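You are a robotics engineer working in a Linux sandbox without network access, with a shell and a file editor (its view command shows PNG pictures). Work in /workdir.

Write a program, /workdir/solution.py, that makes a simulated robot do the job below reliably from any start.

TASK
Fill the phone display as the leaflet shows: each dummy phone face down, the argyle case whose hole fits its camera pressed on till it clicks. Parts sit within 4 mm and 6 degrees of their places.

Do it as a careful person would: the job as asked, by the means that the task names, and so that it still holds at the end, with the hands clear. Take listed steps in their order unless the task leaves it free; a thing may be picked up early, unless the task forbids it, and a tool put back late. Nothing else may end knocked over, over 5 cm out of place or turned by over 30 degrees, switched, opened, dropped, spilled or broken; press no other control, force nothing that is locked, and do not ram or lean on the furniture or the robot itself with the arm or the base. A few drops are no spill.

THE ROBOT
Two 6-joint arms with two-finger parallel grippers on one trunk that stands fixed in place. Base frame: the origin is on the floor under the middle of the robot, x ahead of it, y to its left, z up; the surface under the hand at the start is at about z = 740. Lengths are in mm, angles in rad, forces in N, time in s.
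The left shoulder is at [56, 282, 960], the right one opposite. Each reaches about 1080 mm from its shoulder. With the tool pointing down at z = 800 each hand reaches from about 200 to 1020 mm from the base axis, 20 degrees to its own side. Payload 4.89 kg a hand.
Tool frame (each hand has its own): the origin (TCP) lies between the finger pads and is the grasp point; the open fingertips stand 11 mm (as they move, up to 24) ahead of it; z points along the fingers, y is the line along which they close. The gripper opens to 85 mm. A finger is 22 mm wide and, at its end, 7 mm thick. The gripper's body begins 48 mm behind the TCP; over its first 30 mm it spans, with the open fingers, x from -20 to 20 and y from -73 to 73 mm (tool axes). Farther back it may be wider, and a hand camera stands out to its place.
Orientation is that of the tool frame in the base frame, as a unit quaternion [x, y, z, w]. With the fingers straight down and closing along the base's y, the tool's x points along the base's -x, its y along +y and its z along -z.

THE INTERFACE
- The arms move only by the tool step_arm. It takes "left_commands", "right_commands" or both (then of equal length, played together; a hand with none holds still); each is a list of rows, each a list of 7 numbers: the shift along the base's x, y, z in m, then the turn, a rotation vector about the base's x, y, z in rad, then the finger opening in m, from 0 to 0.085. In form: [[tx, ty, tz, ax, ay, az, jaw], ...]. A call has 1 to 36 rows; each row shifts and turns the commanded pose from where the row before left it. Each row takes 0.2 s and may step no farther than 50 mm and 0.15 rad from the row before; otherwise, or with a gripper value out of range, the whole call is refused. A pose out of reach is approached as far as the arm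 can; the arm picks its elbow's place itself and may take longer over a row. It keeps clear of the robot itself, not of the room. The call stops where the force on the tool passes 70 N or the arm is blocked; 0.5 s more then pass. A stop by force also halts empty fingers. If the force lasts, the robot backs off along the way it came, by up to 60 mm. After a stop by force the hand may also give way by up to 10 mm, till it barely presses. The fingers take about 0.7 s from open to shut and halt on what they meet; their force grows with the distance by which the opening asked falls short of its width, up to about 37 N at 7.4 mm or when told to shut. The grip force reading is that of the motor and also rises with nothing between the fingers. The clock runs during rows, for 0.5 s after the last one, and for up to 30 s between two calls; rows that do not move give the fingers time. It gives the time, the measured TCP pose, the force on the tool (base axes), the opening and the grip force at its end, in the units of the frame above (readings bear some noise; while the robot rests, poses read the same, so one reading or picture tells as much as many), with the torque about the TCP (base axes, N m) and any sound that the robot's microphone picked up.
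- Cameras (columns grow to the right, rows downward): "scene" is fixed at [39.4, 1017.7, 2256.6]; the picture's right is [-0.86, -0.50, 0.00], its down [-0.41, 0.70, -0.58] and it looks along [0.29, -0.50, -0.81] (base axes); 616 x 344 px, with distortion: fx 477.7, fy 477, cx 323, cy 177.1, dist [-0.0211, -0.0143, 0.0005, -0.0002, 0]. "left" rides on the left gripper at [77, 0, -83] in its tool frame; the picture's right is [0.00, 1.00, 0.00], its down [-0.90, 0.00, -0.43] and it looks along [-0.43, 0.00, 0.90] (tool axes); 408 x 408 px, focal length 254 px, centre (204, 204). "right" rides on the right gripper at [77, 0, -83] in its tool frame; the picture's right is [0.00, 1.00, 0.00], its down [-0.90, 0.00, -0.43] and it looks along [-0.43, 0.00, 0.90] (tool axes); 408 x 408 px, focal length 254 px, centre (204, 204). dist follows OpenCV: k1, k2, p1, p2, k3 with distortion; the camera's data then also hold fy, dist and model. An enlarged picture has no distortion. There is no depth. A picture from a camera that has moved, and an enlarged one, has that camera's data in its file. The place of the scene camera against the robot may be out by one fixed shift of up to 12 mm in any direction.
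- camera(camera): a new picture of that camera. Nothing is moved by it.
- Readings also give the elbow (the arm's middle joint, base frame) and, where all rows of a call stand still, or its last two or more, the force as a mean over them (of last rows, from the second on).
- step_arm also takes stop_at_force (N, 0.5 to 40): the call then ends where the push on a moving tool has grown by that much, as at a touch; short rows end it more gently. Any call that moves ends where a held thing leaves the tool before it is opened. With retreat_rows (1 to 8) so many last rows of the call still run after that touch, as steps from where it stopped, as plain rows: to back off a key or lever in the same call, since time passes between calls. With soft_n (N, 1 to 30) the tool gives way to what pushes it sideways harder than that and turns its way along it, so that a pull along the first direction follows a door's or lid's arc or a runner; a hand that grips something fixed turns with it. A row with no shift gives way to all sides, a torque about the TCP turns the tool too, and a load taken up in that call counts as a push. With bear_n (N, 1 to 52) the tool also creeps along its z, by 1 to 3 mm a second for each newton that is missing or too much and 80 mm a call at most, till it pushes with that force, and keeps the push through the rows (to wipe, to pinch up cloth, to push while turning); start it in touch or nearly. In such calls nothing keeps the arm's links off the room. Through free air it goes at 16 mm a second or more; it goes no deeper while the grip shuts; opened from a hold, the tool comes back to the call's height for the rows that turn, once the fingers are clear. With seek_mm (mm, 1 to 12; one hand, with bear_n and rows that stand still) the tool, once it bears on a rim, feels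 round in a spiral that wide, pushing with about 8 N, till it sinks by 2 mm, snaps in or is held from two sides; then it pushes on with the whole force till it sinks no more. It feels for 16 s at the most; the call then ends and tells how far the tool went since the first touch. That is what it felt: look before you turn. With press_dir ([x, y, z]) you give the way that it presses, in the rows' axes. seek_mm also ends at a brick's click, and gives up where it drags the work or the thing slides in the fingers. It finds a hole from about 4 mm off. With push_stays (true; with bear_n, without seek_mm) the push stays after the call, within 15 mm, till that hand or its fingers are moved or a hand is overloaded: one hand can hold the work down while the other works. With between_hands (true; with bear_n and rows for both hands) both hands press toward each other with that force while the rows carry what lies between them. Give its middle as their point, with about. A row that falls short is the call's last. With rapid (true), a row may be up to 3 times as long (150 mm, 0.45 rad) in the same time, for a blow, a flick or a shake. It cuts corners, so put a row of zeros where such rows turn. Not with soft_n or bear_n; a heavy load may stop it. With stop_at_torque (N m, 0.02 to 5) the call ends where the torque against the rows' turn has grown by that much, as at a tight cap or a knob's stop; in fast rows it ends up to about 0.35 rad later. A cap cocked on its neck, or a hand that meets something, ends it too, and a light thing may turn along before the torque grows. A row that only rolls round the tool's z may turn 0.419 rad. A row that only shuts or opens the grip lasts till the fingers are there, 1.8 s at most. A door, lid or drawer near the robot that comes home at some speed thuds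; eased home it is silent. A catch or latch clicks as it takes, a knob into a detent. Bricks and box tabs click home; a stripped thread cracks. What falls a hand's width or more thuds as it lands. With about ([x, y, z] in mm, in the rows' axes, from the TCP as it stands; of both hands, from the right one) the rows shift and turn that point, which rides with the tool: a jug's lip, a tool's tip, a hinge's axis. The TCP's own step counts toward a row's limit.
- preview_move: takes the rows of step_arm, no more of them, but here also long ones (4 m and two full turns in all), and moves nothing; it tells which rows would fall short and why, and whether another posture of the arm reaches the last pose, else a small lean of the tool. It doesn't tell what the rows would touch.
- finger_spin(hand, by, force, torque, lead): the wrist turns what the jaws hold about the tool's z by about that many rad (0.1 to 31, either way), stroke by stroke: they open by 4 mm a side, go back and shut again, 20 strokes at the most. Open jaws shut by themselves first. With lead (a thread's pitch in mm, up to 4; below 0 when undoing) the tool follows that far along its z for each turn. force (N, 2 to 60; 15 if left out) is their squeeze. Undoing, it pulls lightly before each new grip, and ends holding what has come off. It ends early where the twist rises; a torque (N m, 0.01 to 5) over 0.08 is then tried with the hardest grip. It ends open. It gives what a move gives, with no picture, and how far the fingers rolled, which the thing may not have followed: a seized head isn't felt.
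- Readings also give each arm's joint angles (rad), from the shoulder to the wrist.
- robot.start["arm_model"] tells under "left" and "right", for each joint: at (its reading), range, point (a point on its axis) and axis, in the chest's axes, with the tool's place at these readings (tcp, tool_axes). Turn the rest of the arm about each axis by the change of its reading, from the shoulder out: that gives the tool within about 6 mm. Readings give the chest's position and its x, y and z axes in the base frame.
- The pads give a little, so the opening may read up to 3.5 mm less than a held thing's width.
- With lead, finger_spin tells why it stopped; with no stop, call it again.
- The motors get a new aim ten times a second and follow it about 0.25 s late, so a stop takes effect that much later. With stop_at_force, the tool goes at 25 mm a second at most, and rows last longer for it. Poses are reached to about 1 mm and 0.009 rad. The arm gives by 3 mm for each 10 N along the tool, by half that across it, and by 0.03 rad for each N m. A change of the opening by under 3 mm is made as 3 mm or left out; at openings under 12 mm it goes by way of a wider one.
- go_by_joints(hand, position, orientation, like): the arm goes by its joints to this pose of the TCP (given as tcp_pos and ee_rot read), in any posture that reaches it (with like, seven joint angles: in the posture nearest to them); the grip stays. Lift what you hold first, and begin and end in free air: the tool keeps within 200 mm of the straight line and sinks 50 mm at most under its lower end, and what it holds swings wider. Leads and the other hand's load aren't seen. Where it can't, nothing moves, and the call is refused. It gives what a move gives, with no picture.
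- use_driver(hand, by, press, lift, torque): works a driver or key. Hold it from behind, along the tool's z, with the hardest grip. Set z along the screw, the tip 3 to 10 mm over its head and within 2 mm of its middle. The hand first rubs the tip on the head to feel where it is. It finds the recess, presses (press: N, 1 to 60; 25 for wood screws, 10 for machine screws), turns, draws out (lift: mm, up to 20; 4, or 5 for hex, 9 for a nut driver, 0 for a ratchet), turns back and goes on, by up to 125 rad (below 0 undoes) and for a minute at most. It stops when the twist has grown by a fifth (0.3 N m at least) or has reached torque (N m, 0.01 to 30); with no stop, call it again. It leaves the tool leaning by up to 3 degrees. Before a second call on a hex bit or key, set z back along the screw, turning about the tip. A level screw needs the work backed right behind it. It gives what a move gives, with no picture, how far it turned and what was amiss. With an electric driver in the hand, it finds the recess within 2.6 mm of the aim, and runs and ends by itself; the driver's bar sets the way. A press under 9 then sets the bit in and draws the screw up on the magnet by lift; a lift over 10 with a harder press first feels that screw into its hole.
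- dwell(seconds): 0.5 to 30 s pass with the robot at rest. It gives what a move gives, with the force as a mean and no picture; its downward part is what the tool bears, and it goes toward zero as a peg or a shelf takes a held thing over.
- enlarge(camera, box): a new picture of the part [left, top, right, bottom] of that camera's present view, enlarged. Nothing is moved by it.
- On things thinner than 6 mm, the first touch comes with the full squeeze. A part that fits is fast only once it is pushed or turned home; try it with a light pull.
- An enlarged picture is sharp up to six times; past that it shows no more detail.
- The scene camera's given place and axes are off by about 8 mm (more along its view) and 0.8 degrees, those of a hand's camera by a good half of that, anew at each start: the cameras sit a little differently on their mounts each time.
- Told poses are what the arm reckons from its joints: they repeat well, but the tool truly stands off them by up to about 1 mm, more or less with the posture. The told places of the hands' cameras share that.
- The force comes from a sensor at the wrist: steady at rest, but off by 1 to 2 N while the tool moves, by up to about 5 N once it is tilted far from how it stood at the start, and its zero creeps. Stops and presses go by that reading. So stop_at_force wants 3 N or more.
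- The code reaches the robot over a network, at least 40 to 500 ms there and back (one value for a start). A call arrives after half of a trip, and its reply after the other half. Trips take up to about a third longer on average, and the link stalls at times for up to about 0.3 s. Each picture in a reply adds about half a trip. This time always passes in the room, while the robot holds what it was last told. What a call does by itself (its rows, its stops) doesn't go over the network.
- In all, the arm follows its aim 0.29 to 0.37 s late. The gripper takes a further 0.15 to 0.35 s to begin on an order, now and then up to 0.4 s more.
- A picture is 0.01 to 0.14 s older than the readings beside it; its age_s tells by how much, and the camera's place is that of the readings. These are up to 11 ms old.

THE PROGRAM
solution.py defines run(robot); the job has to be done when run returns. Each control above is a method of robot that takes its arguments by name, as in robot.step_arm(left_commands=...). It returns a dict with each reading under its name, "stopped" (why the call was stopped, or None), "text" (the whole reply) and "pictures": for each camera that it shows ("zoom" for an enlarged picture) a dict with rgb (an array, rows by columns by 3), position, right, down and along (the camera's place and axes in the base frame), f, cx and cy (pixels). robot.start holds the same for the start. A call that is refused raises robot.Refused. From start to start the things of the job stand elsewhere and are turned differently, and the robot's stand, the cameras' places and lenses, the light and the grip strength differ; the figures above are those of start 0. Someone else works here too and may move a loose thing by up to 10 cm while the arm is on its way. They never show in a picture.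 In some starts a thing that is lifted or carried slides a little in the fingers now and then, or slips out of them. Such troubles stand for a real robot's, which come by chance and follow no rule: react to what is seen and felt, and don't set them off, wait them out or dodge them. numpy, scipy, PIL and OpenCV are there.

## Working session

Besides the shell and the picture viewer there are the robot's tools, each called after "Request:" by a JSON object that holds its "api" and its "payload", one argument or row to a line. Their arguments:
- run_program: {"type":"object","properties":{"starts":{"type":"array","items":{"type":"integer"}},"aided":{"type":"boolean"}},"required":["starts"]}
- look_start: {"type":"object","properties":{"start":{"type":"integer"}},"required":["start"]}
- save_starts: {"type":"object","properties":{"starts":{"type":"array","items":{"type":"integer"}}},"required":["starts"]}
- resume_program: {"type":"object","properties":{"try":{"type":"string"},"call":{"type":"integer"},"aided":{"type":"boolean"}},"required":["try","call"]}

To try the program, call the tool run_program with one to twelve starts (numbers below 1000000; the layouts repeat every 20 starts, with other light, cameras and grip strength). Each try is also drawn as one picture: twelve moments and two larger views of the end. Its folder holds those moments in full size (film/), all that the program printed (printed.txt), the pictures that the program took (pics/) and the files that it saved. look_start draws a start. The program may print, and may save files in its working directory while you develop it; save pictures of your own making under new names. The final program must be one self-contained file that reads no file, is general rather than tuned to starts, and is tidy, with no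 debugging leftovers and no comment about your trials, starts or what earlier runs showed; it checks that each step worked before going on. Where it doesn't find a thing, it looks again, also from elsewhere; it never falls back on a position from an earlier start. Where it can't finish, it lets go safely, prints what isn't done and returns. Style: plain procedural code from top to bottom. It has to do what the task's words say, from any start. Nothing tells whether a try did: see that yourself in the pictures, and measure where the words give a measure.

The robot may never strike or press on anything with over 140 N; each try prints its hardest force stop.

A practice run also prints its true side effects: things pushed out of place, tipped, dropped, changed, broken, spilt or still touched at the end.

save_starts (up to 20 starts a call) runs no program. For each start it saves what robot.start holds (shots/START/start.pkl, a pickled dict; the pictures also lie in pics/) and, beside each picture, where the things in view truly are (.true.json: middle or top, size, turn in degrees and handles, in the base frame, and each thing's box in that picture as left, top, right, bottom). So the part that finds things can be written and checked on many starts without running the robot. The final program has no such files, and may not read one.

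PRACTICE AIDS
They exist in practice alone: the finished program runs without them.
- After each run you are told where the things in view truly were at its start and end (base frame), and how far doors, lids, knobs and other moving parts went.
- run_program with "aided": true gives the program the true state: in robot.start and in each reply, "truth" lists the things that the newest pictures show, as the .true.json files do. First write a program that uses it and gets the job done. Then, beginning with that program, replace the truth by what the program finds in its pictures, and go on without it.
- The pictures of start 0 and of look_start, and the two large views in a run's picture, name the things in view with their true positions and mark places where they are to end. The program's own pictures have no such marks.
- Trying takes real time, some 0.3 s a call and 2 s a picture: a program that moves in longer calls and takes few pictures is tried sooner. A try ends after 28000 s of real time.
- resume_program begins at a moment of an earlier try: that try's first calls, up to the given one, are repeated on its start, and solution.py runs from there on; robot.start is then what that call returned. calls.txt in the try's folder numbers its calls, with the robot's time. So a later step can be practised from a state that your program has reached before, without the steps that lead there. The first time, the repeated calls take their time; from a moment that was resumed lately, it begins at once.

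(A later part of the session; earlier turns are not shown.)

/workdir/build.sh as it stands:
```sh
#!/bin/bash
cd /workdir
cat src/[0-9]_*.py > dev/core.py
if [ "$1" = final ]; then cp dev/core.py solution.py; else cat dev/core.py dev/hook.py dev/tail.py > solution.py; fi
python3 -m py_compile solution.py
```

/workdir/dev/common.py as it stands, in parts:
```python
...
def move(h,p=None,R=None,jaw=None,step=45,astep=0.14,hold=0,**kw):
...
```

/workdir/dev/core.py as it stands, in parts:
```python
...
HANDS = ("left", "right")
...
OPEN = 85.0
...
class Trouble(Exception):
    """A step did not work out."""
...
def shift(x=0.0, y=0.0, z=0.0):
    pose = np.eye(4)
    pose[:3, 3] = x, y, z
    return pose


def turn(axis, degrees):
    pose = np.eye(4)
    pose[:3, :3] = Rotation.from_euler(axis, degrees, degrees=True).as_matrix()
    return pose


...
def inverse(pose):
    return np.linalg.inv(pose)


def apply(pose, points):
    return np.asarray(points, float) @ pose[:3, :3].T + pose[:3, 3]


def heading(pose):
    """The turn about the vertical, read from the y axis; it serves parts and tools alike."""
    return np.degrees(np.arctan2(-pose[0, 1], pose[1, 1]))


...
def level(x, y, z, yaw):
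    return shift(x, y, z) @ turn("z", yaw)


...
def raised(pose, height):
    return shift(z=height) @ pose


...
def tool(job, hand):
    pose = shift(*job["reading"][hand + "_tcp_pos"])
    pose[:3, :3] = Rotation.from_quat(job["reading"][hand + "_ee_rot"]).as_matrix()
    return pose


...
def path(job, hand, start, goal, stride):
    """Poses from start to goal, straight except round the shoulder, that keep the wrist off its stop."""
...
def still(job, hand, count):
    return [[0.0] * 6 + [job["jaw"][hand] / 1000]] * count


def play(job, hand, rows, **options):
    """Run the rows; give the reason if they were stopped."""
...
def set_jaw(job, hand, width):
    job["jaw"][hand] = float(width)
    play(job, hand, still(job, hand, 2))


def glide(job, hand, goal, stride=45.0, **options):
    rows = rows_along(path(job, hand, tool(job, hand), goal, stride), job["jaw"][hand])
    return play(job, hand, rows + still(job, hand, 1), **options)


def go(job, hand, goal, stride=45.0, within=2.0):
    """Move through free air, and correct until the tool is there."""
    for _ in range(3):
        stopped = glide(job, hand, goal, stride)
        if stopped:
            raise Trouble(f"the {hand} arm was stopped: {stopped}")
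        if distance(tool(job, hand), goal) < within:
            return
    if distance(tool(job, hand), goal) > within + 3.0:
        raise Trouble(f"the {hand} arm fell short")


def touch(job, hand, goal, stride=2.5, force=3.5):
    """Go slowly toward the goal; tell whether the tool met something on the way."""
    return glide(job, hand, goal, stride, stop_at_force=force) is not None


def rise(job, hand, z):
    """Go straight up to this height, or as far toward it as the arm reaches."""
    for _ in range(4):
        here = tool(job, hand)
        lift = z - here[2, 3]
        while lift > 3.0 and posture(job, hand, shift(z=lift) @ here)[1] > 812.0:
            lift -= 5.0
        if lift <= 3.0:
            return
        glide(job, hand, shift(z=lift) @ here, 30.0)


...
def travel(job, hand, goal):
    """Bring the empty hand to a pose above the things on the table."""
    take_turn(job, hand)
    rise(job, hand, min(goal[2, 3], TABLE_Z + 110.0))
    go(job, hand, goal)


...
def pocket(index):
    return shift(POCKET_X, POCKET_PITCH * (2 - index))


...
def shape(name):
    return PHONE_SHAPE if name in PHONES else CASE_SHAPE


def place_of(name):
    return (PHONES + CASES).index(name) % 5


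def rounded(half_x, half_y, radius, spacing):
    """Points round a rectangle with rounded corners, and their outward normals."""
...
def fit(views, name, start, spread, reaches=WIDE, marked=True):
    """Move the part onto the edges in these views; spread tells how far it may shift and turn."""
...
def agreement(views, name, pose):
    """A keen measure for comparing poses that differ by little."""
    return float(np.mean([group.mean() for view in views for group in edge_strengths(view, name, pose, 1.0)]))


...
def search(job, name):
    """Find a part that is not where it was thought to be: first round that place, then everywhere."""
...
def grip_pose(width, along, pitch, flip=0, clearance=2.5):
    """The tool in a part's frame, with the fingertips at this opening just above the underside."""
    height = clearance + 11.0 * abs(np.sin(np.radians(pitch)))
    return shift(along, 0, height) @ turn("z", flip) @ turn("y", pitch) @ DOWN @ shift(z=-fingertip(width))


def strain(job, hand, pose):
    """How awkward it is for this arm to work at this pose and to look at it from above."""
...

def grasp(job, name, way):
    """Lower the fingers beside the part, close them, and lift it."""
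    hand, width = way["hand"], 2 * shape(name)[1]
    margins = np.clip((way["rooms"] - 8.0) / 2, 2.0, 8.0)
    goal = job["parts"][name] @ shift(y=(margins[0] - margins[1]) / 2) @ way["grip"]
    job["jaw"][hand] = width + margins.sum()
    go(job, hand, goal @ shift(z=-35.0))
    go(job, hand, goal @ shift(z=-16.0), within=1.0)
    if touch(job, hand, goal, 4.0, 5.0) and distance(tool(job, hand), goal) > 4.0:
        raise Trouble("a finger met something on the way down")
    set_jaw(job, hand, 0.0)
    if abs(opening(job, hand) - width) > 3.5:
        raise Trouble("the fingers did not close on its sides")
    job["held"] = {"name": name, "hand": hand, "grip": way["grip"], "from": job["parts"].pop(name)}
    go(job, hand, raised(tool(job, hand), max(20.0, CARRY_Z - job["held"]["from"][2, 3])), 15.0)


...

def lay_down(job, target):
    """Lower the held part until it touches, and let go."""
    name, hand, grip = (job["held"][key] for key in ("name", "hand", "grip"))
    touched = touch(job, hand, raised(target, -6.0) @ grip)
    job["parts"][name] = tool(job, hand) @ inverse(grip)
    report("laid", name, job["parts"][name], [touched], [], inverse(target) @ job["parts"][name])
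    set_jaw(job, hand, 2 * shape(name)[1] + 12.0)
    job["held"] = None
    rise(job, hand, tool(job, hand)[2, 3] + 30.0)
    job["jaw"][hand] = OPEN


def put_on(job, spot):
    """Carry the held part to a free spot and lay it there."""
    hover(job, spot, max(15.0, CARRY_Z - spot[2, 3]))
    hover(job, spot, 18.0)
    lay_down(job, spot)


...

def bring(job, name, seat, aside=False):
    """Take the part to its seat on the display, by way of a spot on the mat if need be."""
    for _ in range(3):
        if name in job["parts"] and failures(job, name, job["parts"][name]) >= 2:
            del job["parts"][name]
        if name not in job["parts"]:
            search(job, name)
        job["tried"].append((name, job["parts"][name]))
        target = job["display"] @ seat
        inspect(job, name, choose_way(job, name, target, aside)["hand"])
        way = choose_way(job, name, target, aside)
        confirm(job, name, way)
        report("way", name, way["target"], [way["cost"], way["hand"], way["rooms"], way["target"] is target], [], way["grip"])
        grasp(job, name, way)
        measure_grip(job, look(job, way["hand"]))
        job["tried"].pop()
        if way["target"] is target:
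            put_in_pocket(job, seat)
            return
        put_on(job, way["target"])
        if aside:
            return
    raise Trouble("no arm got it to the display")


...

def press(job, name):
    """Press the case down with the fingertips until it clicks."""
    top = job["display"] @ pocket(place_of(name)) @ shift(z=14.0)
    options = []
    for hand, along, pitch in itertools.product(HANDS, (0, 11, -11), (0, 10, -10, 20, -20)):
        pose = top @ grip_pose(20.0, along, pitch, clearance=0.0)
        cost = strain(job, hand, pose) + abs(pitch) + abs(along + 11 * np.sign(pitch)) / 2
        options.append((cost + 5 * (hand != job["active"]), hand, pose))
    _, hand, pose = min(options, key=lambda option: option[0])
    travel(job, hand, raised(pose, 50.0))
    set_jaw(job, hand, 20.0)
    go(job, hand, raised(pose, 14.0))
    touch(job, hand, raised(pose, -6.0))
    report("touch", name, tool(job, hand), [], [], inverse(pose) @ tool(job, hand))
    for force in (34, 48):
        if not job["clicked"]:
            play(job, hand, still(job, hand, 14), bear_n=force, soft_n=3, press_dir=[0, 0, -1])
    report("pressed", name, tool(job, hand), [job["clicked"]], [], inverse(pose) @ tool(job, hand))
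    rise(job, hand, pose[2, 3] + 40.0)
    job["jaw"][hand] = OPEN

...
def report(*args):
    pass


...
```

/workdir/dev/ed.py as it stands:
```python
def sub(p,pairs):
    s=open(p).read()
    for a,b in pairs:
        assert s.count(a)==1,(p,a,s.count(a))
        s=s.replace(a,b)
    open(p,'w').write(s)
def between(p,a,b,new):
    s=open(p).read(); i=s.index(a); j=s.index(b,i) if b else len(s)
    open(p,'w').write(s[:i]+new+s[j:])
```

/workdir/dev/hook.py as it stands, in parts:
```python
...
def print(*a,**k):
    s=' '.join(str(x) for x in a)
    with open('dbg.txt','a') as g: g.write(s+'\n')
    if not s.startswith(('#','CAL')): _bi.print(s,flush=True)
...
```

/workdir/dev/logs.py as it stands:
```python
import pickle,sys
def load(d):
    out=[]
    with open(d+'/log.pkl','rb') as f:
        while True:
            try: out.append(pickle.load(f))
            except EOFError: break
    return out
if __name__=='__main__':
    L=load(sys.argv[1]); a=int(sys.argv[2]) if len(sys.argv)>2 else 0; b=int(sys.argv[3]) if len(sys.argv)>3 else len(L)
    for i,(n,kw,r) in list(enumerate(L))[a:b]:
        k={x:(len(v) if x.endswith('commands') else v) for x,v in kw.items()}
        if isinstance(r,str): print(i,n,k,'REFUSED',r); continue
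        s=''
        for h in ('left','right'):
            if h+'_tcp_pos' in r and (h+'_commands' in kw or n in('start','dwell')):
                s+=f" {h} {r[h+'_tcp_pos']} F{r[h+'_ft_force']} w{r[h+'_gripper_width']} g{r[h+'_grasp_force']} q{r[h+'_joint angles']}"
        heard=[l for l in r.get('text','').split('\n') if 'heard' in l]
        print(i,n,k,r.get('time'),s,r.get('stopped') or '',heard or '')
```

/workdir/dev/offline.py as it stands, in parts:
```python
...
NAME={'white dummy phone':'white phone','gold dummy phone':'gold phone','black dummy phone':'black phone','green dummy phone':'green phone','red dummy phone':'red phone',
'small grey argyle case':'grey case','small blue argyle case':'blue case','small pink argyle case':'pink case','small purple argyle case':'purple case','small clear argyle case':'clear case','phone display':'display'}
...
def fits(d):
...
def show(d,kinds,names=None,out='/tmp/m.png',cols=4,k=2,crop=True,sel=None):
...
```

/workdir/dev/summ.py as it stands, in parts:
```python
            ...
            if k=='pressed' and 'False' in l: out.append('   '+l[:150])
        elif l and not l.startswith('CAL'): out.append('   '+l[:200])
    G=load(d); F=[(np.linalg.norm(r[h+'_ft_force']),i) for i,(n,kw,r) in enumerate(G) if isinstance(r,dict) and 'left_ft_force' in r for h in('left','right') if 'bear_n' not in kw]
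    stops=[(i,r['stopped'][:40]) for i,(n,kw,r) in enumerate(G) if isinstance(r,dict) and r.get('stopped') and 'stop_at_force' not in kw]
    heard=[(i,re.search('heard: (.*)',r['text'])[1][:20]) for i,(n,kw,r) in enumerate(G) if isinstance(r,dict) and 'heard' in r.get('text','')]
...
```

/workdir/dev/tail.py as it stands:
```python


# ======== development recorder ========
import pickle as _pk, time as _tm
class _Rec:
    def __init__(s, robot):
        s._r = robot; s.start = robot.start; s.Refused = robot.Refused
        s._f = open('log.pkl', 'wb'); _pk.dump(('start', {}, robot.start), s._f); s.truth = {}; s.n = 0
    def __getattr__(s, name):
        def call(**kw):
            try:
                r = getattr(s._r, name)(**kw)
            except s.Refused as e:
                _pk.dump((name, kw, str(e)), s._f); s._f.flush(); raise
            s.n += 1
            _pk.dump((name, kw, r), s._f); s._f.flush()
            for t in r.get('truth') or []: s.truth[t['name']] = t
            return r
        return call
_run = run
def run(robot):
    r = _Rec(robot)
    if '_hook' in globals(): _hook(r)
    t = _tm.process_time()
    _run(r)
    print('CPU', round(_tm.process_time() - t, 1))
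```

```bash
cd /workdir; sed -i "s/if isinstance(r,dict) and r.get('stopped') and 'stop_at_force' not in kw\]/if isinstance(r,dict) and r.get('stopped') and 'stop_at_force' not in kw and 'held thing' not in r['stopped']]/; s/elif l and not l.startswith('CAL')/elif l and not l.startswith(('CAL','CPU','The display is'))/; s/l\[:200\]/l[:110]/" dev/summ.py; python3 dev/summ.py runs/021_*
```

```text
runs/021_start24 inspect[0.9 0.7 1.1 0.6] grip[1.3 1.3 1.2 0.8] pocket[1.6 1.1 1.3 0.5] F2@181 [] snaps 5 []
   #252 way     blue case    (605.2 174.5 748.9) h0.1 s0.0 rel(0.0 -0.0 21.7 -180.0 0.0 0.0) 34.37 right [26. 26.] False
runs/021_start26 inspect[1.6 1.7 1.6 0.4] grip[1.6 1.3 2.  0.6] pocket[2.  1.4 1.9 0.8] F3@122 [] snaps 5 []
   ! #253 confirm blue case    (347.5 -316.6 744.4) h46.2 s6.8 err(-0.9 2.7 -2.1) dh0.2 T6 rel(1.1 0.1 -0.9 0.0 0.1 0.0) 0.79 0.82 0.16 2.02
runs/021_start27 inspect[ 51.3  24.5  15.2 179.2] grip[1.9 1.  2.2 0.8] pocket[1.2 1.2 2.5 0.5] F2@102 [] snaps 5 []
   ! #55 confirm white phone  (403.6 147.5 747.4) h2.7 s0.0 err(-27.5 11.5 -0.6) dh-1.3 T0 rel(0.1 0.4 -0.0 0.0 0.0 -0.1) 0.00 0.05 0.39 0.01
   white phone: it does not lie as it did
   white phone: the left arm was stopped: stopped in row 6 (left hand): the held thing left the tool; the command
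   ! #85 inspect white phone  (563.3 182.4 745.8) h179.8 s1.3 err(51.3 24.5 -15.2) dh-179.2 T12 rel(-2.5 3.4 2.2 -0.8 -1.8 -179.5) 0.03 0.04 0.01 0.10
   slip? #299 grip    blue case    (582.9 97.9 792.3) h0.0 s0.1 err(1.9 -0.1 -2.2) dh0.0 T1 rel(2.7 -1.0 -5.6 0.0 0.4 0.7) 0.62 0.77 0.85 [0.84 0.89 0.83 0.88]
   clear case: the right arm was stopped: stopped in row 8 (right hand): the held thing left the tool; the comman
   ! #427 inspect clear case   (578.3 -157.3 753.6) h-0.4 s1.9 err(41.3 -21.5 -10.9) dh-10.4 T11 rel(-3.5 2.7 -5.6 -1.9 0.2 -0.3) 0.00 0.00 0.01 3.80
   #439 way     clear case   (404.1 -269.9 748.0) h-0.3 s0.0 rel(-16.0 0.0 21.7 0.0 180.0 0.0) 61.00 right [11. 26.] False
runs/021_start28 inspect[1.1 0.6 0.6 0.5] grip[1.6 1.3 1.1 0.8] pocket[1.2 1.  0.9 0.6] F8@337 [] snaps 5 []

runs/021_start30 inspect[0.8 0.4 1.1 0.4] grip[3.4 0.9 1.7 0.6] pocket[2.  0.9 1.3 0.8] F3@280 [] snaps 5 []
   ! #264 grip    blue case    (533.4 49.1 791.7) h-0.4 s0.1 err(3.4 0.1 -0.8) dh0.6 T0 rel(2.7 -0.5 -6.7 0.2 0.5 -0.3) 0.47 0.74 0.82 [0.82 0.86 0.8  0.85]
   slip? #264 grip    blue case    (533.4 49.1 791.7) h-0.4 s0.1 err(3.4 0.1 -0.8) dh0.6 T0 rel(2.7 -0.5 -6.7 0.2 0.5 -0.3) 0.47 0.74 0.82 [0.82 0.86 0.8  0.85]
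   ! #266 grip    blue case    (530.8 50.2 778.5) h0.1 s0.5 err(2.8 0.2 -1.0) dh0.1 T0 rel(-0.2 0.4 0.0 -0.0 0.1 0.0) 0.89 0.89 0.82 [0.81 0.86 0.82 0.85]
   slip? #385 grip    clear case   (531.5 -205.4 792.6) h-0.4 s2.0 err(0.3 -0.4 -0.9) dh-0.4 T1 rel(0.3 0.3 -4.8 0.2 -1.8 -0.4) 0.36 0.44 0.67 [0.62 0.66 0.94 0.72]
```

```bash
cd /workdir; grep -E "#2(5[0-9]|6[0-9]|7[0-9]|8[0-9]) " runs/021_start30/dbg.txt | cut -c1-170; python3 - <<'E'
import sys; sys.path.insert(0,'dev')
import offline as O
O.show('runs/021_start30',['grip'],['blue case'],cols=3,k=2)
E
```

```text
#252 inspect blue case    (377.8 -473.5 747.6) h-148.9 s0.1 err(0.8 -0.4 0.1) dh0.1 T0 rel(0.1 -0.1 -1.5 0.3 0.6 0.1) 0.79 0.46 0.00 10.99
#256 confirm blue case    (377.3 -473.6 747.1) h-148.9 s0.2 err(0.4 -0.6 -0.4) dh0.1 T0 rel(0.5 -0.1 -0.5 0.0 -0.1 0.0) 0.67 0.78 0.50 2.99
#256 way     blue case    (530.4 49.7 758.3) h0.0 s0.0 rel(-0.0 0.0 21.7 0.0 180.0 0.0) 1.00 right [26. 26.] True
#262 grip    blue case    (377.8 -474.0 798.1) h-148.4 s0.4 err(-0.2 -0.9 -0.4) dh0.6 T1 rel(0.3 0.3 0.8 0.1 -0.6 0.3) 0.78 0.78 0.77 [0.83 0.87 0.72 0.87]
#264 grip    blue case    (533.4 49.1 791.7) h-0.4 s0.1 err(3.4 0.1 -0.8) dh0.6 T0 rel(2.7 -0.5 -6.7 0.2 0.5 -0.3) 0.47 0.74 0.82 [0.82 0.86 0.8  0.85]
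#264 display display      (523.9 -35.0 758.2) h0.1 s0.0 err(0.9 -0.0 0.9) dh0.1 T0 
#266 grip    blue case    (530.8 50.2 778.5) h0.1 s0.5 err(2.8 0.2 -1.0) dh0.1 T0 rel(-0.2 0.4 0.0 -0.0 0.1 0.0) 0.89 0.89 0.82 [0.81 0.86 0.82 0.85]
#266 display display      (523.8 -35.1 758.5) h0.1 s0.0 err(0.8 -0.1 1.2) dh0.1 T0 
#270 laid    blue case    (531.6 50.2 763.9) h0.1 s0.7 rel(1.1 0.1 5.4 0.3 -0.7 0.1) True
#275 pocket  blue case    (530.9 50.1 757.7) h0.1 s0.0 err(1.9 0.1 -0.8) dh0.1 T0 rel(0.4 0.1 -0.5 0.0 0.0 -0.1) 0.00 0.00 0.64 3.69
#280 touch   blue case    (530.9 50.0 795.7) h0.0 s0.4 rel(-0.4 0.0 0.6 -0.3 -0.2 0.1) 
#281 pressed blue case    (531.1 50.6 794.0) h0.0 s0.7 rel(-0.6 0.6 2.3 -0.3 -0.6 0.1) True
#285 pocket  black phone  (530.6 -34.9 756.6) h0.1 s0.0 err(0.6 0.1 -0.4) dh0.1 T0 rel(0.0 0.2 -1.5 -0.0 -0.0 -0.1) 0.65 0.75 0.38 0.76
```

View /tmp/m.png

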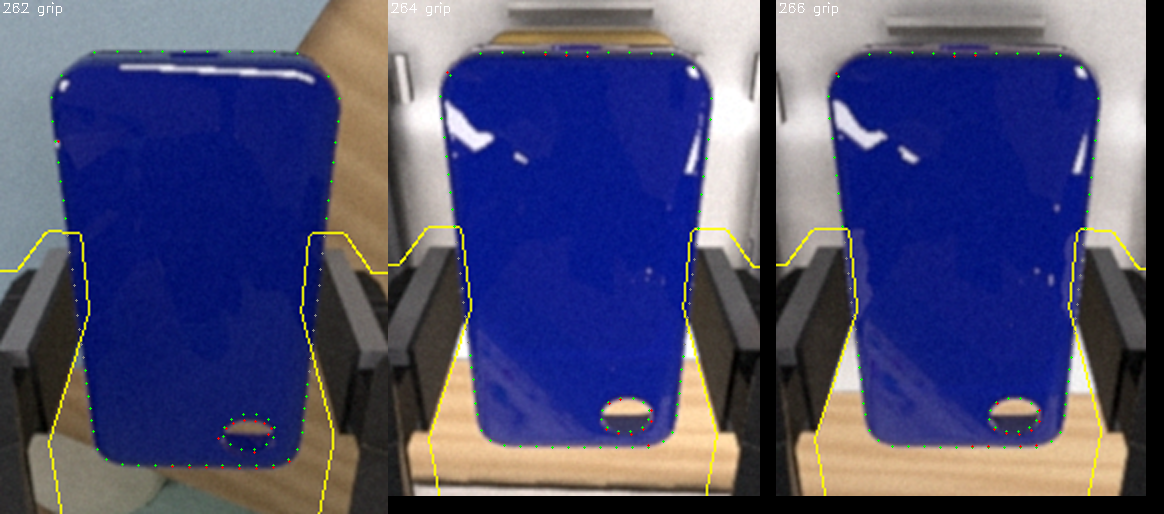

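```bash
cd /workdir; cat > /tmp/g.py <<'E'
import sys,glob; sys.path.insert(0,'/workdir/dev')
import offline as O, core as C, numpy as np, itertools, pickle
base=C.probes
def variant(mode):
    def probes(view,name,pose,marked=True):
        table=base(view,name,pose,marked)
        if name in C.PHONES or mode=='A': return table
        length,width,radius,profile=C.shape(name)
        points,normals=C.rounded(length-radius,width-radius,radius,4.5)
        rings=np.array([points-inset*normals+[0,0,h] for inset,h in profile])
        eye=C.apply(C.inverse(pose),view['camera'][:3,3])
        leans=((rings-eye)*normals).sum(-1)/np.maximum(eye[2]-rings[...,2],1.0)
        wall=(leans.max(0)-leans[-1])*view['f']>2.0
        idx=np.nonzero(wall)[0]
        if mode=='B': table[idx,6:9]*=0.03
        if mode=='C':
            cr=table[idx].copy(); cr[:,:3]=rings[-1][idx]; table=np.vstack([table,cr])
        if mode=='D': table[idx,6:9]=0
        return table
    return probes
def mg(view,name,expected):
    pose=C.fit([view],name,expected,C.UNMOVED,C.NARROW); best=1.15*C.agreement([view],name,pose)+0.03
    for x,z,pitch in itertools.product((0,-5,5,-11,11),(0,-4),(0,-7,7)):
        o=C.fit([view],name,expected@C.shift(x,0,z)@C.turn('y',pitch),C.SLIPPED); a=C.agreement([view],name,o)
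        if a>best: pose,best=o,a
    return pose
out=[]
for d in sys.argv[2:]:
    F=O.fits(d); prev={}
    for i,r in enumerate(F):
        if r['kind']=='grip' and r['name'] in C.CASES and i+1<len(F) and F[i+1]['kind']=='display':
            D=F[i+1]; de=C.apply(D['pose'],[0,0,-2.25])-D['truth']['centre']
            row=[]
            for m in 'ABCD':
                C.probes=variant(m)
                p=mg(r['views'][0],r['name'],r['pose']@C.inverse(r['rel']))
                row.append(C.apply(p,[0,0,6.5])-r['truth']['centre']-de)
            out.append((d,r['n'],r['name'],r['rel'][2,3],np.array(row)))
pickle.dump(out,open(sys.argv[1],'wb'))
E
(timeout 570 python3 /tmp/g.py /tmp/g1.pkl runs/021_* & timeout 570 python3 /tmp/g.py /tmp/g2.pkl runs/020_* runs/019_start13; wait)
python3 - <<'E'
import pickle,numpy as np
R=pickle.load(open('/tmp/g1.pkl','rb'))+pickle.load(open('/tmp/g2.pkl','rb'))
E=np.array([r[4] for r in R]); print(len(R)); print('mean',E.mean(0).round(2).tolist()); print('sd',E.std(0).round(2).tolist()); print('max',abs(E).max(0).round(1).tolist())
for r in R:
    if abs(r[3])>2 or abs(r[4][:,0]).max()>1.4: print(r[0][5:],r[1],r[2],round(r[3],1),r[4][:,0].round(1),r[4][:,2].round(1))
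E
```

```text
98
mean [[0.54, 0.01, -0.92], [0.61, 0.01, -0.92], [0.32, 0.01, -0.88], [0.63, 0.0, -0.93]]
sd [[0.77, 0.34, 0.47], [0.74, 0.34, 0.47], [0.8, 0.35, 0.46], [0.85, 0.34, 0.49]]
max [[2.5, 1.1, 2.2], [2.3, 1.0, 2.1], [2.5, 1.1, 2.2], [3.0, 1.0, 2.4]]
021_start26 221 grey case 0.0 [-0.4  0.4 -1.6  0.2] [-1.3 -1.4 -1.2 -1.4]
021_start26 383 clear case -0.8 [-0.2 -0.3 -0.2 -3. ] [-1.9 -1.6 -1.8 -2.4]
021_start27 259 grey case -0.2 [1.2 1.4 1.3 1.5] [-0.8 -0.8 -0.8 -0.8]
021_start27 261 grey case -0.2 [1.5 1.4 1.3 1.3] [-1. -1. -1. -1.]
021_start27 299 blue case -5.6 [2.2 1.4 2.3 1.9] [-1.5 -1.5 -1.5 -1.5]
021_start27 301 blue case -0.3 [2.  1.8 2.1 1.6] [-1.2 -1.2 -1.2 -1.1]
021_start28 215 grey case -0.1 [1.4 1.4 1.2 1.4] [-1.1 -1.1 -1.1 -1.1]
021_start28 217 grey case -0.2 [1.9 1.8 1.4 1.4] [-1.3 -1.3 -1.3 -1.3]
021_start28 301 pink case -0.3 [ 0.1  0.  -0.1  2.2] [-1.  -1.  -1.  -1.2]
021_start30 264 blue case -6.7 [2.5 2.3 2.5 2.6] [-1.7 -1.7 -1.8 -1.7]
021_start30 266 blue case 0.0 [2.1 1.7 2.  1.4] [-2.2 -2.1 -2.2 -2.1]
021_start30 348 purple case 0.1 [1.  1.4 0.8 1.5] [-1.2 -1.3 -1.2 -1.3]
021_start30 385 clear case -4.8 [0.3 0.2 0.3 0.2] [-1.7 -1.7 -1.  -1.7]
020_start20 367 purple case -4.7 [2.  2.  0.6 2. ] [-1.4 -1.5 -1.3 -1.5]
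020_start20 369 purple case 0.5 [2.2 2.3 2.2 2.4] [-1.  -1.  -0.9 -1. ]
020_start22 283 grey case 0.0 [1.4 1.5 1.4 1.6] [-0.4 -0.4 -0.4 -0.4]
020_start22 347 blue case 0.2 [1.3 1.4 0.9 1.6] [-1.4 -1.4 -1.4 -1.5]
020_start22 349 blue case -0.1 [1.8 1.8 1.4 1.6] [-1.1 -1.1 -1.1 -1.1]
020_start22 464 clear case -0.1 [-1.4 -1.5 -1.5 -1.4] [-0.8 -0.6 -0.6 -0.6]
020_start23 368 purple case -0.0 [1.2 1.4 0.8 1.6] [-0.  -0.1 -0.1 -0.1]
020_start24 287 blue case -0.0 [1.4 1.1 1.5 1. ] [-1.1 -1.1 -1.1 -1.1]
019_start13 306 blue case -0.4 [1.7 1.7 1.7 1.7] [0.9 0.9 0.9 0.9]
019_start13 308 blue case -0.1 [1.7 1.7 1.7 1.7] [0.3 0.3 0.3 0.3]
```

```bash
cd /workdir; python3 - <<'E'
import re,glob,numpy as np
for d in sorted(glob.glob('runs/02*')):
    L=open(d+'/dbg.txt').read().split('\n'); s=[]
    for i,l in enumerate(L):
        if ' laid ' in l and 'case' in l and ' display ' in L[i-1]:
            e=np.array(re.search(r'err\((.*?)\)',L[i-2])[1].split(),float)-np.array(re.search(r'err\((.*?)\)',L[i-1])[1].split(),float)
            r=np.array(re.search(r'rel\((.*?)\)',l)[1].split(),float)
            s.append('%s dx%.1f dy%.1f z%.1f'%(l.split()[2][:3],r[0]-e[0],r[1]-e[1],r[2]))
    print(d[5:],' | '.join(s))
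E
```

```text
020_start20 gre dx0.4 dy0.4 z0.1 | blu dx-0.6 dy-0.6 z0.1 | pin dx0.3 dy-0.5 z0.5 | pur dx-1.4 dy-0.4 z1.6 | cle dx-1.3 dy-1.2 z7.9
020_start22 gre dx-1.6 dy0.2 z0.4 | blu dx-1.4 dy-0.4 z0.2 | pin dx-0.8 dy0.1 z7.1 | pur dx-0.2 dy-0.3 z0.5 | cle dx0.9 dy0.6 z7.0
020_start23 gre dx0.0 dy0.5 z7.4 | blu dx-0.2 dy0.5 z0.3 | pin dx-0.7 dy0.1 z0.5 | pur dx-0.6 dy-1.0 z0.8 | cle dx0.9 dy-0.4 z0.1
020_start24 gre dx-0.8 dy-0.2 z6.8 | blu dx-0.5 dy-0.3 z7.1 | pin dx0.2 dy0.5 z0.7 | pur dx-1.0 dy0.2 z0.8
021_start24 gre dx-1.0 dy0.3 z0.2 | blu dx-0.0 dy-0.2 z0.5 | pin dx-0.1 dy0.6 z0.7 | pur dx0.4 dy0.5 z0.9 | cle dx-0.1 dy-0.0 z0.8
021_start26 gre dx0.2 dy-0.6 z0.9 | blu dx-0.9 dy0.7 z6.7 | pin dx-0.2 dy-0.7 z0.8 | pur dx-0.6 dy-0.5 z0.7 | cle dx0.3 dy-0.8 z-0.0
021_start27 gre dx-1.7 dy0.0 z0.1 | blu dx-1.3 dy-0.1 z5.9 | pin dx0.0 dy0.0 z0.4 | pur dx0.4 dy-0.5 z0.7 | cle dx1.5 dy0.0 z0.3
021_start28 gre dx-1.2 dy0.1 z6.3 | blu dx-0.4 dy0.4 z0.4 | pin dx0.3 dy-0.1 z0.5 | pur dx-0.5 dy0.6 z0.5 | cle dx0.4 dy0.2 z1.3
021_start30 gre dx-0.4 dy0.2 z0.3 | blu dx-0.9 dy-0.2 z5.4 | pin dx-0.1 dy0.5 z0.3 | pur dx-0.8 dy1.2 z0.3 | cle dx-0.0 dy0.7 z0.1
```

Request:
{"api": "run_program", "payload": {
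  "starts": [31,34,35,36,38],
  "aided": true
}}

```text
start 31: the program ran to its end; ended at 649 s after 435 calls; force stops 0; side effects: none; picture: runs/022_start31/film.png
truly, at the start (base frame, mm): white dummy phone middle [403.0, 297.0, 755.0], turned -87.0 degrees; gold dummy phone middle [386.0, 644.0, 752.0], turned 8.0 degrees; black dummy phone middle [403.0, 211.0, 755.0], turned -92.0 degrees; green dummy phone middle [403.0, 469.0, 755.0], turned -93.0 degrees; red dummy phone middle [403.0, 383.0, 755.0], turned -89.0 degrees; small grey argyle case middle [403.0, -53.0, 754.0], turned -87.0 degrees; small blue argyle case middle [352.0, -269.0, 752.0], turned -105.0 degrees; small pink argyle case middle [403.0, 119.0, 754.0], turned -92.0 degrees; small purple argyle case middle [403.0, -139.0, 754.0], turned -91.0 degrees; small clear argyle case middle [403.0, 33.0, 754.0], turned -88.0 degrees; phone work mat middle [495.0, 165.0, 744.0], turned -90.0 degrees; phone display middle [573.0, 165.0, 755.0], turned -90.0 degrees; blue polishing cloth middle [759.0, 674.0, 758.0], its own corners [[699.0, 747.0, 749.0], [737.0, 665.0, 741.0], [746.0, 619.0, 744.0], [812.0, 754.0, 741.0]], 26% lying open; leaflet middle [790.0, 165.0, 873.0], turned -90.0 degrees
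truly, at the end (base frame, mm): black dummy phone middle [580.0, 165.0, 764.0], turned -90.0 degrees; green dummy phone middle [580.0, 80.0, 764.0], turned -90.0 degrees; red dummy phone middle [580.0, -5.0, 764.0], turned -90.0 degrees; small grey argyle case middle [581.0, 335.0, 764.0], turned -89.0 degrees; small blue argyle case middle [580.0, 250.0, 764.0], turned -90.0 degrees; small pink argyle case middle [580.0, 165.0, 764.0], turned -90.0 degrees; small purple argyle case middle [580.0, 80.0, 764.0], turned -90.0 degrees; small clear argyle case middle [580.0, -5.0, 764.0], turned -90.0 degrees
green phone: the left arm was stopped: stopped in row 14 (left hand): the held thing left the tool; the commanded pose is now the measured one
The display is filled.
CPU 55.5

start 34: the program ran to its end; ended at 697 s after 459 calls; force stops 0; side effects: none; picture: runs/022_start34/film.png
truly, at the start (base frame, mm): white dummy phone middle [403.0, 147.0, 755.0], turned -87.0 degrees; gold dummy phone middle [402.0, 491.0, 752.0], turned -15.0 degrees; black dummy phone middle [403.0, 61.0, 755.0], turned -92.0 degrees; green dummy phone middle [403.0, 319.0, 755.0], turned -93.0 degrees; red dummy phone middle [403.0, 233.0, 755.0], turned -89.0 degrees; small grey argyle case middle [403.0, -203.0, 754.0], turned -87.0 degrees; small blue argyle case middle [431.0, -405.0, 754.0], turned 28.0 degrees; small pink argyle case middle [403.0, -31.0, 754.0], turned -92.0 degrees; small purple argyle case middle [403.0, -289.0, 754.0], turned -91.0 degrees; small clear argyle case middle [403.0, -117.0, 754.0], turned -88.0 degrees; phone display middle [573.0, 15.0, 755.0], turned -90.0 degrees; phone work mat middle [495.0, 15.0, 744.0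], turned -90.0 degrees; leaflet middle [790.0, 15.0, 873.0], turned -90.0 degrees; purple t-shirt middle [819.0, -567.0, 784.0], its own corners (two of the hem, then the upper outer ends) [[912.0, -559.0, 743.0], [808.0, -586.0, 742.0], [899.0, -439.0, 752.0], [887.0, -627.0, 741.0]], the middle of its top edge [708.0, -535.0, 744.0], 12% lying open
truly, at the end (base frame, mm): white dummy phone middle [580.0, 186.0, 764.0], turned -90.0 degrees; gold dummy phone middle [580.0, 100.0, 764.0], turned -90.0 degrees; black dummy phone middle [580.0, 15.0, 764.0], turned -90.0 degrees; red dummy phone middle [580.0, -154.0, 764.0], turned -90.0 degrees; small grey argyle case middle [580.0, 186.0, 764.0], turned -90.0 degrees; small blue argyle case middle [580.0, 100.0, 764.0], turned -90.0 degrees; small pink argyle case middle [580.0, 15.0, 764.0], turned -90.0 degrees; small purple argyle case middle [580.0, -70.0, 764.0], turned -90.0 degrees; small clear argyle case middle [580.0, -154.0, 764.0], turned -90.0 degrees
gold phone: the left arm was stopped: stopped in row 10 (left hand): the held thing left the tool; the commanded pose is now the measured one
gold phone: the left arm was stopped: stopped in row 8 (left hand): the held thing left the tool; the commanded pose is now the measured one
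The display is filled.
CPU 61.1

start 35: the program ran to its end; ended at 773 s after 438 calls; force stops 0; side effects: none; picture: runs/022_start35/film.png
truly, at the start (base frame, mm): white dummy phone middle [453.0, 297.0, 755.0], turned -87.0 degrees; gold dummy phone middle [513.0, 622.0, 753.0], turned 136.0 degrees; black dummy phone middle [453.0, 211.0, 755.0], turned -92.0 degrees; green dummy phone middle [453.0, 469.0, 755.0], turned -93.0 degrees; red dummy phone middle [468.0, 388.0, 755.0], turned -97.0 degrees; small grey argyle case middle [453.0, -53.0, 754.0], turned -87.0 degrees; small blue argyle case middle [432.0, -256.0, 754.0], turned -34.0 degrees; small pink argyle case middle [453.0, 119.0, 754.0], turned -92.0 degrees; small purple argyle case middle [453.0, -139.0, 754.0], turned -91.0 degrees; small clear argyle case middle [453.0, 33.0, 754.0], turned -88.0 degrees; phone work mat middle [545.0, 165.0, 744.0], turned -90.0 degrees; phone display middle [623.0, 165.0, 755.0], turned -90.0 degrees
truly, at the end (base frame, mm): black dummy phone middle [630.0, 164.0, 764.0], turned -90.0 degrees; green dummy phone middle [630.0, 80.0, 764.0], turned -90.0 degrees; red dummy phone middle [630.0, -5.0, 764.0], turned -90.0 degrees; small grey argyle case middle [630.0, 335.0, 764.0], turned -90.0 degrees; small blue argyle case middle [630.0, 251.0, 764.0], turned -90.0 degrees; small pink argyle case middle [630.0, 164.0, 764.0], turned -90.0 degrees; small purple argyle case middle [630.0, 80.0, 764.0], turned -90.0 degrees; small clear argyle case middle [630.0, -5.0, 764.0], turned -90.0 degrees
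The display is filled.
CPU 59.5

start 36: the program ran to its end; ended at 776 s after 455 calls; force stops 0; side effects: none; picture: runs/022_start36/film.png
truly, at the start (base frame, mm): white dummy phone middle [603.0, 247.0, 755.0], turned -87.0 degrees; gold dummy phone middle [571.0, 560.0, 754.0], turned -10.0 degrees; black dummy phone middle [603.0, 161.0, 755.0], turned -92.0 degrees; green dummy phone middle [603.0, 419.0, 755.0], turned -93.0 degrees; red dummy phone middle [569.0, 337.0, 755.0], turned -76.0 degrees; small grey argyle case middle [603.0, -103.0, 754.0], turned -87.0 degrees; small blue argyle case middle [580.0, -318.0, 754.0], turned 12.0 degrees; small pink argyle case middle [603.0, 69.0, 754.0], turned -92.0 degrees; small purple argyle case middle [603.0, -189.0, 754.0], turned -91.0 degrees; small clear argyle case middle [603.0, -17.0, 754.0], turned -88.0 degrees; phone work mat middle [695.0, 115.0, 744.0], turned -90.0 degrees; phone display middle [773.0, 115.0, 755.0], turned -90.0 degrees
truly, at the end (base frame, mm): black dummy phone middle [780.0, 115.0, 764.0], turned -90.0 degrees; green dummy phone middle [780.0, 30.0, 764.0], turned -90.0 degrees; red dummy phone middle [781.0, -55.0, 764.0], turned -90.0 degrees; small grey argyle case middle [781.0, 285.0, 764.0], turned -90.0 degrees; small blue argyle case middle [781.0, 200.0, 764.0], turned -90.0 degrees; small pink argyle case middle [780.0, 115.0, 764.0], turned -90.0 degrees; small purple argyle case middle [780.0, 30.0, 764.0], turned -90.0 degrees; small clear argyle case middle [781.0, -55.0, 764.0], turned -90.0 degrees
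white phone: the left arm was stopped: stopped in row 9 (left hand): the held thing left the tool; the commanded pose is now the measured one
black phone: the left arm was stopped: stopped in row 7 (left hand): the held thing left the tool; the commanded pose is now the measured one
The display is filled.
CPU 58.8

start 38: the program ran to its end; ended at 703 s after 431 calls; force stops 0; side effects: none; picture: runs/022_start38/film.png
truly, at the start (base frame, mm): white dummy phone middle [303.0, 247.0, 755.0], turned -87.0 degrees; gold dummy phone middle [339.0, 561.0, 754.0], turned 105.0 degrees; black dummy phone middle [303.0, 161.0, 755.0], turned -92.0 degrees; green dummy phone middle [303.0, 419.0, 755.0], turned -93.0 degrees; red dummy phone middle [303.0, 333.0, 755.0], turned -89.0 degrees; small grey argyle case middle [303.0, -103.0, 754.0], turned -87.0 degrees; small blue argyle case middle [300.0, -315.0, 754.0], turned 81.0 degrees; small pink argyle case middle [303.0, 69.0, 754.0], turned -92.0 degrees; small purple argyle case middle [303.0, -189.0, 754.0], turned -91.0 degrees; small clear argyle case middle [303.0, -17.0, 754.0], turned -88.0 degrees; leaflet middle [690.0, 115.0, 873.0], turned -90.0 degrees; phone display middle [473.0, 115.0, 755.0], turned -90.0 degrees; phone work mat middle [395.0, 115.0, 744.0], turned -90.0 degrees
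truly, at the end (base frame, mm): black dummy phone middle [480.0, 114.0, 764.0], turned -90.0 degrees; green dummy phone middle [480.0, 30.0, 764.0], turned -90.0 degrees; red dummy phone middle [480.0, -55.0, 764.0], turned -90.0 degrees; small grey argyle case middle [480.0, 285.0, 764.0], turned -90.0 degrees; small blue argyle case middle [480.0, 200.0, 764.0], turned -90.0 degrees; small pink argyle case middle [480.0, 114.0, 764.0], turned -90.0 degrees; small purple argyle case middle [480.0, 30.0, 764.0], turned -90.0 degrees; small clear argyle case middle [480.0, -55.0, 764.0], turned -90.0 degrees
pink case: it does not lie as it did
The display is filled.
CPU 59.7
```

```bash
cd /workdir; python3 dev/summ.py runs/022_*
```

```text
runs/022_start31 inspect[1.1 1.  1.2 0.5] grip[1.4 0.9 1.9 0.9] pocket[1.1 0.8 1.8 0.6] F3@148 [] snaps 5 []
   green phone: the left arm was stopped: stopped in row 14 (left hand): the held thing left the tool; the comman
   slip? #204 grip    red phone    (579.7 -5.3 794.4) h-0.1 s0.3 err(-0.2 -0.3 -1.6) dh-0.1 T0 rel(0.5 0.3 -2.9 -0.2 0.1 -0.1) 0.54 0.71 0.79 [0.84 0.84 0.75 0.86]
runs/022_start34 inspect[35.2 73.7  1.9 15.9] grip[2.  1.2 1.9 1. ] pocket[1.1 1.3 1.4 1. ] F5@345 [] snaps 5 []
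   slip? #64 grip    white phone  (579.4 185.3 764.5) h-0.9 s0.4 err(-1.6 0.3 -0.5) dh-0.9 T0 rel(-0.2 0.1 -3.4 -0.0 0.6 -0.1) 0.46 0.54 0.55 [0.76 0.5  0.53 0.64]
   gold phone: the left arm was stopped: stopped in row 10 (left hand): the held thing left the tool; the command
   gold phone: the left arm was stopped: stopped in row 8 (left hand): the held thing left the tool; the commande
   ! #124 inspect gold phone   (569.3 115.7 767.4) h0.1 s3.5 err(35.2 -73.7 -1.7) dh-15.9 T0 rel(1.9 -2.1 -18.8 -3.3 1.3 1.4) 0.00 0.00 0.00 0.05
   slip? #204 grip    green phone  (578.2 -69.5 793.5) h-0.8 s0.6 err(0.3 0.5 -1.5) dh-0.8 T0 rel(0.2 0.0 -4.1 -0.6 0.3 -0.2) 0.51 0.71 0.70 [0.79 0.83 0.64 0.85]
   slip? #267 grip    grey case    (581.2 186.5 792.8) h-0.4 s0.1 err(1.2 0.5 -0.7) dh-0.4 T1 rel(1.3 0.4 -4.5 -0.1 0.2 0.0) 0.42 0.68 0.77 [0.76 0.8  0.76 0.78]
runs/022_start35 inspect[0.8 0.5 0.5 0.3] grip[1.2 1.  1.5 0.5] pocket[2.3 0.9 2.2 0.5] F3@421 [] snaps 5 []
   #83 way     gold phone   (546.3 569.6 748.7) h-0.2 s0.0 rel(0.0 -0.0 22.6 -180.0 0.0 0.0) 30.00 left [26. 26.] False
runs/022_start36 inspect[0.8 1.1 1.6 0.7] grip[1.4 1.1 2.3 0.8] pocket[1.6 1.2 2.3 0.5] F3@18 [] snaps 5 []
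   white phone: the left arm was stopped: stopped in row 9 (left hand): the held thing left the tool; the command
   slip? #84 grip    white phone  (779.3 285.9 763.6) h-0.0 s0.3 err(-0.7 0.9 -1.4) dh-0.0 T0 rel(-0.2 0.0 -4.1 0.0 0.5 -0.0) 0.36 0.55 0.55 [0.75 0.65 0.48 0.62]
   black phone: the left arm was stopped: stopped in row 7 (left hand): the held thing left the tool; the command
   slip? #194 grip    green phone  (778.5 30.8 795.7) h0.1 s3.8 err(-1.0 0.8 -1.3) dh0.1 T4 rel(0.0 -0.0 -2.0 -0.5 4.2 -0.1) 0.62 0.67 0.65 [0.81 0.82 0.57 0.83]
runs/022_start38 inspect[0.9 0.5 1.  0.8] grip[1.2 0.8 1.6 1.1] pocket[1.9 1.  2.2 1.2] F4@90 [] snaps 5 []
   slip? #157 grip    green phone  (481.0 29.7 793.8) h0.8 s0.5 err(0.1 -0.3 -0.2) dh0.8 T0 rel(-0.3 0.4 -5.0 -0.5 0.4 0.3) 0.41 0.72 0.75 [0.79 0.81 0.72 0.83]
   ! #296 confirm pink case    (303.0 68.5 747.8) h0.2 s0.2 err(-19.0 -51.5 0.3) dh3.2 T0 rel(0.1 -0.2 -0.1 -0.0 -0.0 1.7) 0.00 0.10 2.94 0.06
   pink case: it does not lie as it did
```

```bash
cd /workdir; cat > /tmp/dr.py <<'E'
import sys,glob; sys.path.insert(0,'/workdir/dev')
from logs import load
import offline as O, core as C, numpy as np
for d in sorted(glob.glob('runs/01[6-9]*')+glob.glob('runs/02*')):
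    L=load(d); T={}
    for i,(n,kw,r) in enumerate(L):
        if isinstance(r,str): continue
        for t in r.get('truth') or []:
            if t['name'] in O.NAME: T[O.NAME[t['name']]]=t
        if 'held thing left' in (r.get('stopped') or '') and len(kw.get('left_commands') or kw.get('right_commands'))>4 or 'held thing left' in (r.get('stopped') or '') and L[i-1][0]=='camera':
            h='left' if 'left_commands' in kw else 'right'
            if r[h+'_tcp_pos'][2]>835: continue
            T2=dict(T)
            for n2,k2,r2 in L[i+1:i+8]:
                for t in (r2.get('truth') or []) if isinstance(r2,dict) else []:
                    if t['name'] in O.NAME: T2[O.NAME[t['name']]]=t
            prev=[x for x in L[:i] if x[0]=='camera'][-1][2]
            nm=max((t for t in prev['truth'] if t['name'] in O.NAME),key=lambda t:t['centre'][2]); nm=O.NAME[nm['name']]
            D=np.array(T['display']['centre']); t=T2[nm]
            print(d[5:],i,nm,'rel',(np.array(t['centre'])-D).round(0),'pocket y',85*(2-C.place_of(nm)),'yaw',t['yaw']+90,'tilt',t.get('tilt'),r['stopped'][:17],'of',len(kw[h+'_commands']),'dy',round(sum(x[1] for x in kw[h+'_commands'])*1000))
E
python3 /tmp/dr.py; python3 - <<'E'
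import json
t=json.load(open('/workdir/shots/0/pics/000_scene.true.json')) if __import__('os').path.exists('/workdir/shots/0/pics/000_scene.true.json') else None
import glob; print(glob.glob('/workdir/shots/*')[:3])
E
```

```text
017_start1 92 gold phone rel [-164.  433.    0.] pocket y 85 yaw 197.0 tilt 0 stopped in row 6  of 31 dy -380
017_start5 198 red phone rel [-88.  28.  12.] pocket y -170 yaw 4.0 tilt 12 stopped in row 8  of 14 dy -320
017_start5 336 white phone rel [  7. 170.   9.] pocket y 170 yaw 0.0 tilt 0 stopped in row 7  of 7 dy 0
018_start12 93 gold phone rel [-18. 125.  17.] pocket y 85 yaw -15.0 tilt 12 stopped in row 15 of 16 dy -327
018_start12 144 black phone rel [6. 1. 9.] pocket y 0 yaw 0.0 tilt 0 stopped in row 9  of 9 dy -46
019_start13 59 white phone rel [-166.  130.    0.] pocket y 170 yaw 5.0 tilt 0 stopped in row 7  of 7 dy 0
020_start22 91 white phone rel [  7. 170.   9.] pocket y 170 yaw 0.0 tilt 0 stopped in row 7  of 7 dy 0
020_start22 112 gold phone rel [-134.  367.    0.] pocket y 85 yaw -11.0 tilt 0 stopped in row 7  of 15 dy -359
020_start22 226 red phone rel [-86.  28.  12.] pocket y -170 yaw 1.0 tilt 13 stopped in row 10 of 16 dy -388
021_start27 75 white phone rel [-61. 143.  13.] pocket y 170 yaw -1.0 tilt 12 stopped in row 6  of 8 dy 47
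021_start27 417 clear case rel [ -36. -151.   16.] pocket y -170 yaw 10.0 tilt 11 stopped in row 8  of 9 dy -38
022_start31 151 green phone rel [-26. -43.  16.] pocket y -85 yaw -6.0 tilt 14 stopped in row 14 of 16 dy -388
022_start34 93 gold phone rel [-84. 281.   7.] pocket y 85 yaw 36.0 tilt 7 stopped in row 10 of 16 dy -392
022_start34 114 gold phone rel [-39. 174.  21.] pocket y 85 yaw 16.0 tilt 0 stopped in row 8  of 10 dy -206
022_start36 60 white phone rel [-17. 162.  12.] pocket y 170 yaw -1.0 tilt 3 stopped in row 9  of 9 dy 37
022_start36 140 white phone rel [  7. 170.   9.] pocket y 170 yaw 0.0 tilt 0 stopped in row 7  of 7 dy 0
['/workdir/shots/3', '/workdir/shots/8', '/workdir/shots/5']
```

```bash
cd /workdir; python3 - <<'E'
import sys; sys.path.insert(0,'dev')
from ed import sub,between
s=open('src/7_handling.py').read()
i=s.index('def press(job, name):')
s=s[:i]+'''def press(job, name):
    """Press the case down with the fingertips until it clicks."""
    hand = set_fingertips_on(job, job["display"] @ pocket(place_of(name)) @ shift(z=14.0))
    for force in (34, 48):
        if not job["clicked"]:
            play(job, hand, still(job, hand, 14), bear_n=force, soft_n=3, press_dir=[0, 0, -1])
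    report("pressed", name, tool(job, hand), [job["clicked"]], [])
    lift_off(job, hand, 40.0)
'''
open('src/7_handling.py','w').write(s)
sub('src/7_handling.py',[
('''def lay_down(job, target):''','''def lift_off(job, hand, height):
    """Go straight up from a part; the fingers open with the next move."""
    rise(job, hand, tool(job, hand)[2, 3] + height)
    job["jaw"][hand] = OPEN


def lay_down(job, target):'''),
('''    rise(job, hand, tool(job, hand)[2, 3] + 30.0)
    job["jaw"][hand] = OPEN
''','''    lift_off(job, hand, 30.0)
'''),
('''def bring(job, name, seat, aside=False):''','''def set_fingertips_on(job, face_middle):
    """Set the nearly shut fingertips of the better placed hand down on a top face; give that hand."""
    options = []
    for hand, flip, along, pitch in itertools.product(HANDS, (0, 180), (0, 11, -11), (0, 10, -10, 20, -20)):
        pose = face_middle @ turn("z", flip) @ grip_pose(20.0, along, pitch, clearance=0.0)
        cost = strain(job, hand, pose) + flip + abs(pitch) + abs(along + 11 * np.sign(pitch)) / 2
        options.append((cost + 5 * (hand != job["active"]), hand, pose))
    _, hand, pose = min(options, key=lambda option: option[0])
    travel(job, hand, raised(pose, 50.0))
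    set_jaw(job, hand, 20.0)
    go(job, hand, raised(pose, 14.0))
    touch(job, hand, raised(pose, -6.0))
    return hand


def slide_clear(job, name, rooms):
    """Slide the part away from a neighbour that leaves no room for a finger."""
    pose = job["parts"][name]
    step = apply(turn("z", heading(pose)), [0, 16.0 if rooms[0] > rooms[1] else -16.0, 0])
    hand = set_fingertips_on(job, pose @ shift(z=12.0))
    glide(job, hand, shift(*step) @ tool(job, hand), 2.0, bear_n=6, press_dir=[0, 0, -1])
    job["parts"][name] = shift(*step) @ pose
    report("slid", name, job["parts"][name], [rooms, job["reading"][hand + "_ft_force"]], [])
    lift_off(job, hand, 40.0)


def bring(job, name, seat, aside=False):'''),
('''        grasp(job, name, way)
''','''        if way["rooms"].min() < 11.0:
            slide_clear(job, name, way["rooms"])
            continue
        grasp(job, name, way)
'''),
('''    for _ in range(3):
        if name in job["parts"] and failures''','''    for _ in range(4):
        if name in job["parts"] and failures'''),
])
open('dev/inject.py','w').write('''

# ======== fault injection ========
_FAULTS=set(FAULTS)
_pip=put_in_pocket
def _once(k):
    if k in _FAULTS:
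        _FAULTS.remove(k); print('INJECT',k); return True
def put_in_pocket(job,seat):
    name=job['held']['name']; D=job['display']
    def stray(p):
        put_on(job,p); raise Trouble('injected')
    if name=='gold phone' and _once('flush display'): stray(D@pocket(0)@shift(-8,-57,4))
    if name=='black phone' and _once('flush mat'): stray(level(*apply(job['parts']['red phone'],[0,-57,0])[:2],job['mat'][2,3],heading(job['parts']['red phone'])))
    if name=='green phone' and _once('phone off'): return _pip(job,seat@shift(5,5))
    if name=='grey case' and _once('case off'): return _pip(job,seat@shift(7,0))
    if name=='blue case' and _once('case half'): return _pip(job,seat@shift(-2.5,3)@turn('z',2))
    if name=='purple case' and _once('flush case'): stray(D@pocket(2)@shift(-20,-60,12))
    if name=='clear case' and _once('wood'):
        put_on(job,job['mat']@shift(-90,-500,-8)@turn('z',20)); job['parts']['clear case']=job['mat']@shift(-90,-420,0); raise Trouble('injected')
    if name=='pink case' and _once('lost'): job['display']=job['display']@shift(20,25)
    return _pip(job,seat)
_press=press
def press(job,name):
    _press(job,name)
    if name=='pink case' and _once('deaf'): job['clicked']=False
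''')
E
./build.sh; (cat dev/core.py; echo "FAULTS=['flush display','flush mat','phone off','case off','case half','flush case','wood','lost','deaf']"; cat dev/inject.py dev/hook.py dev/tail.py) > solution.py; python3 -m py_compile solution.py
```

```text
(no output)
```

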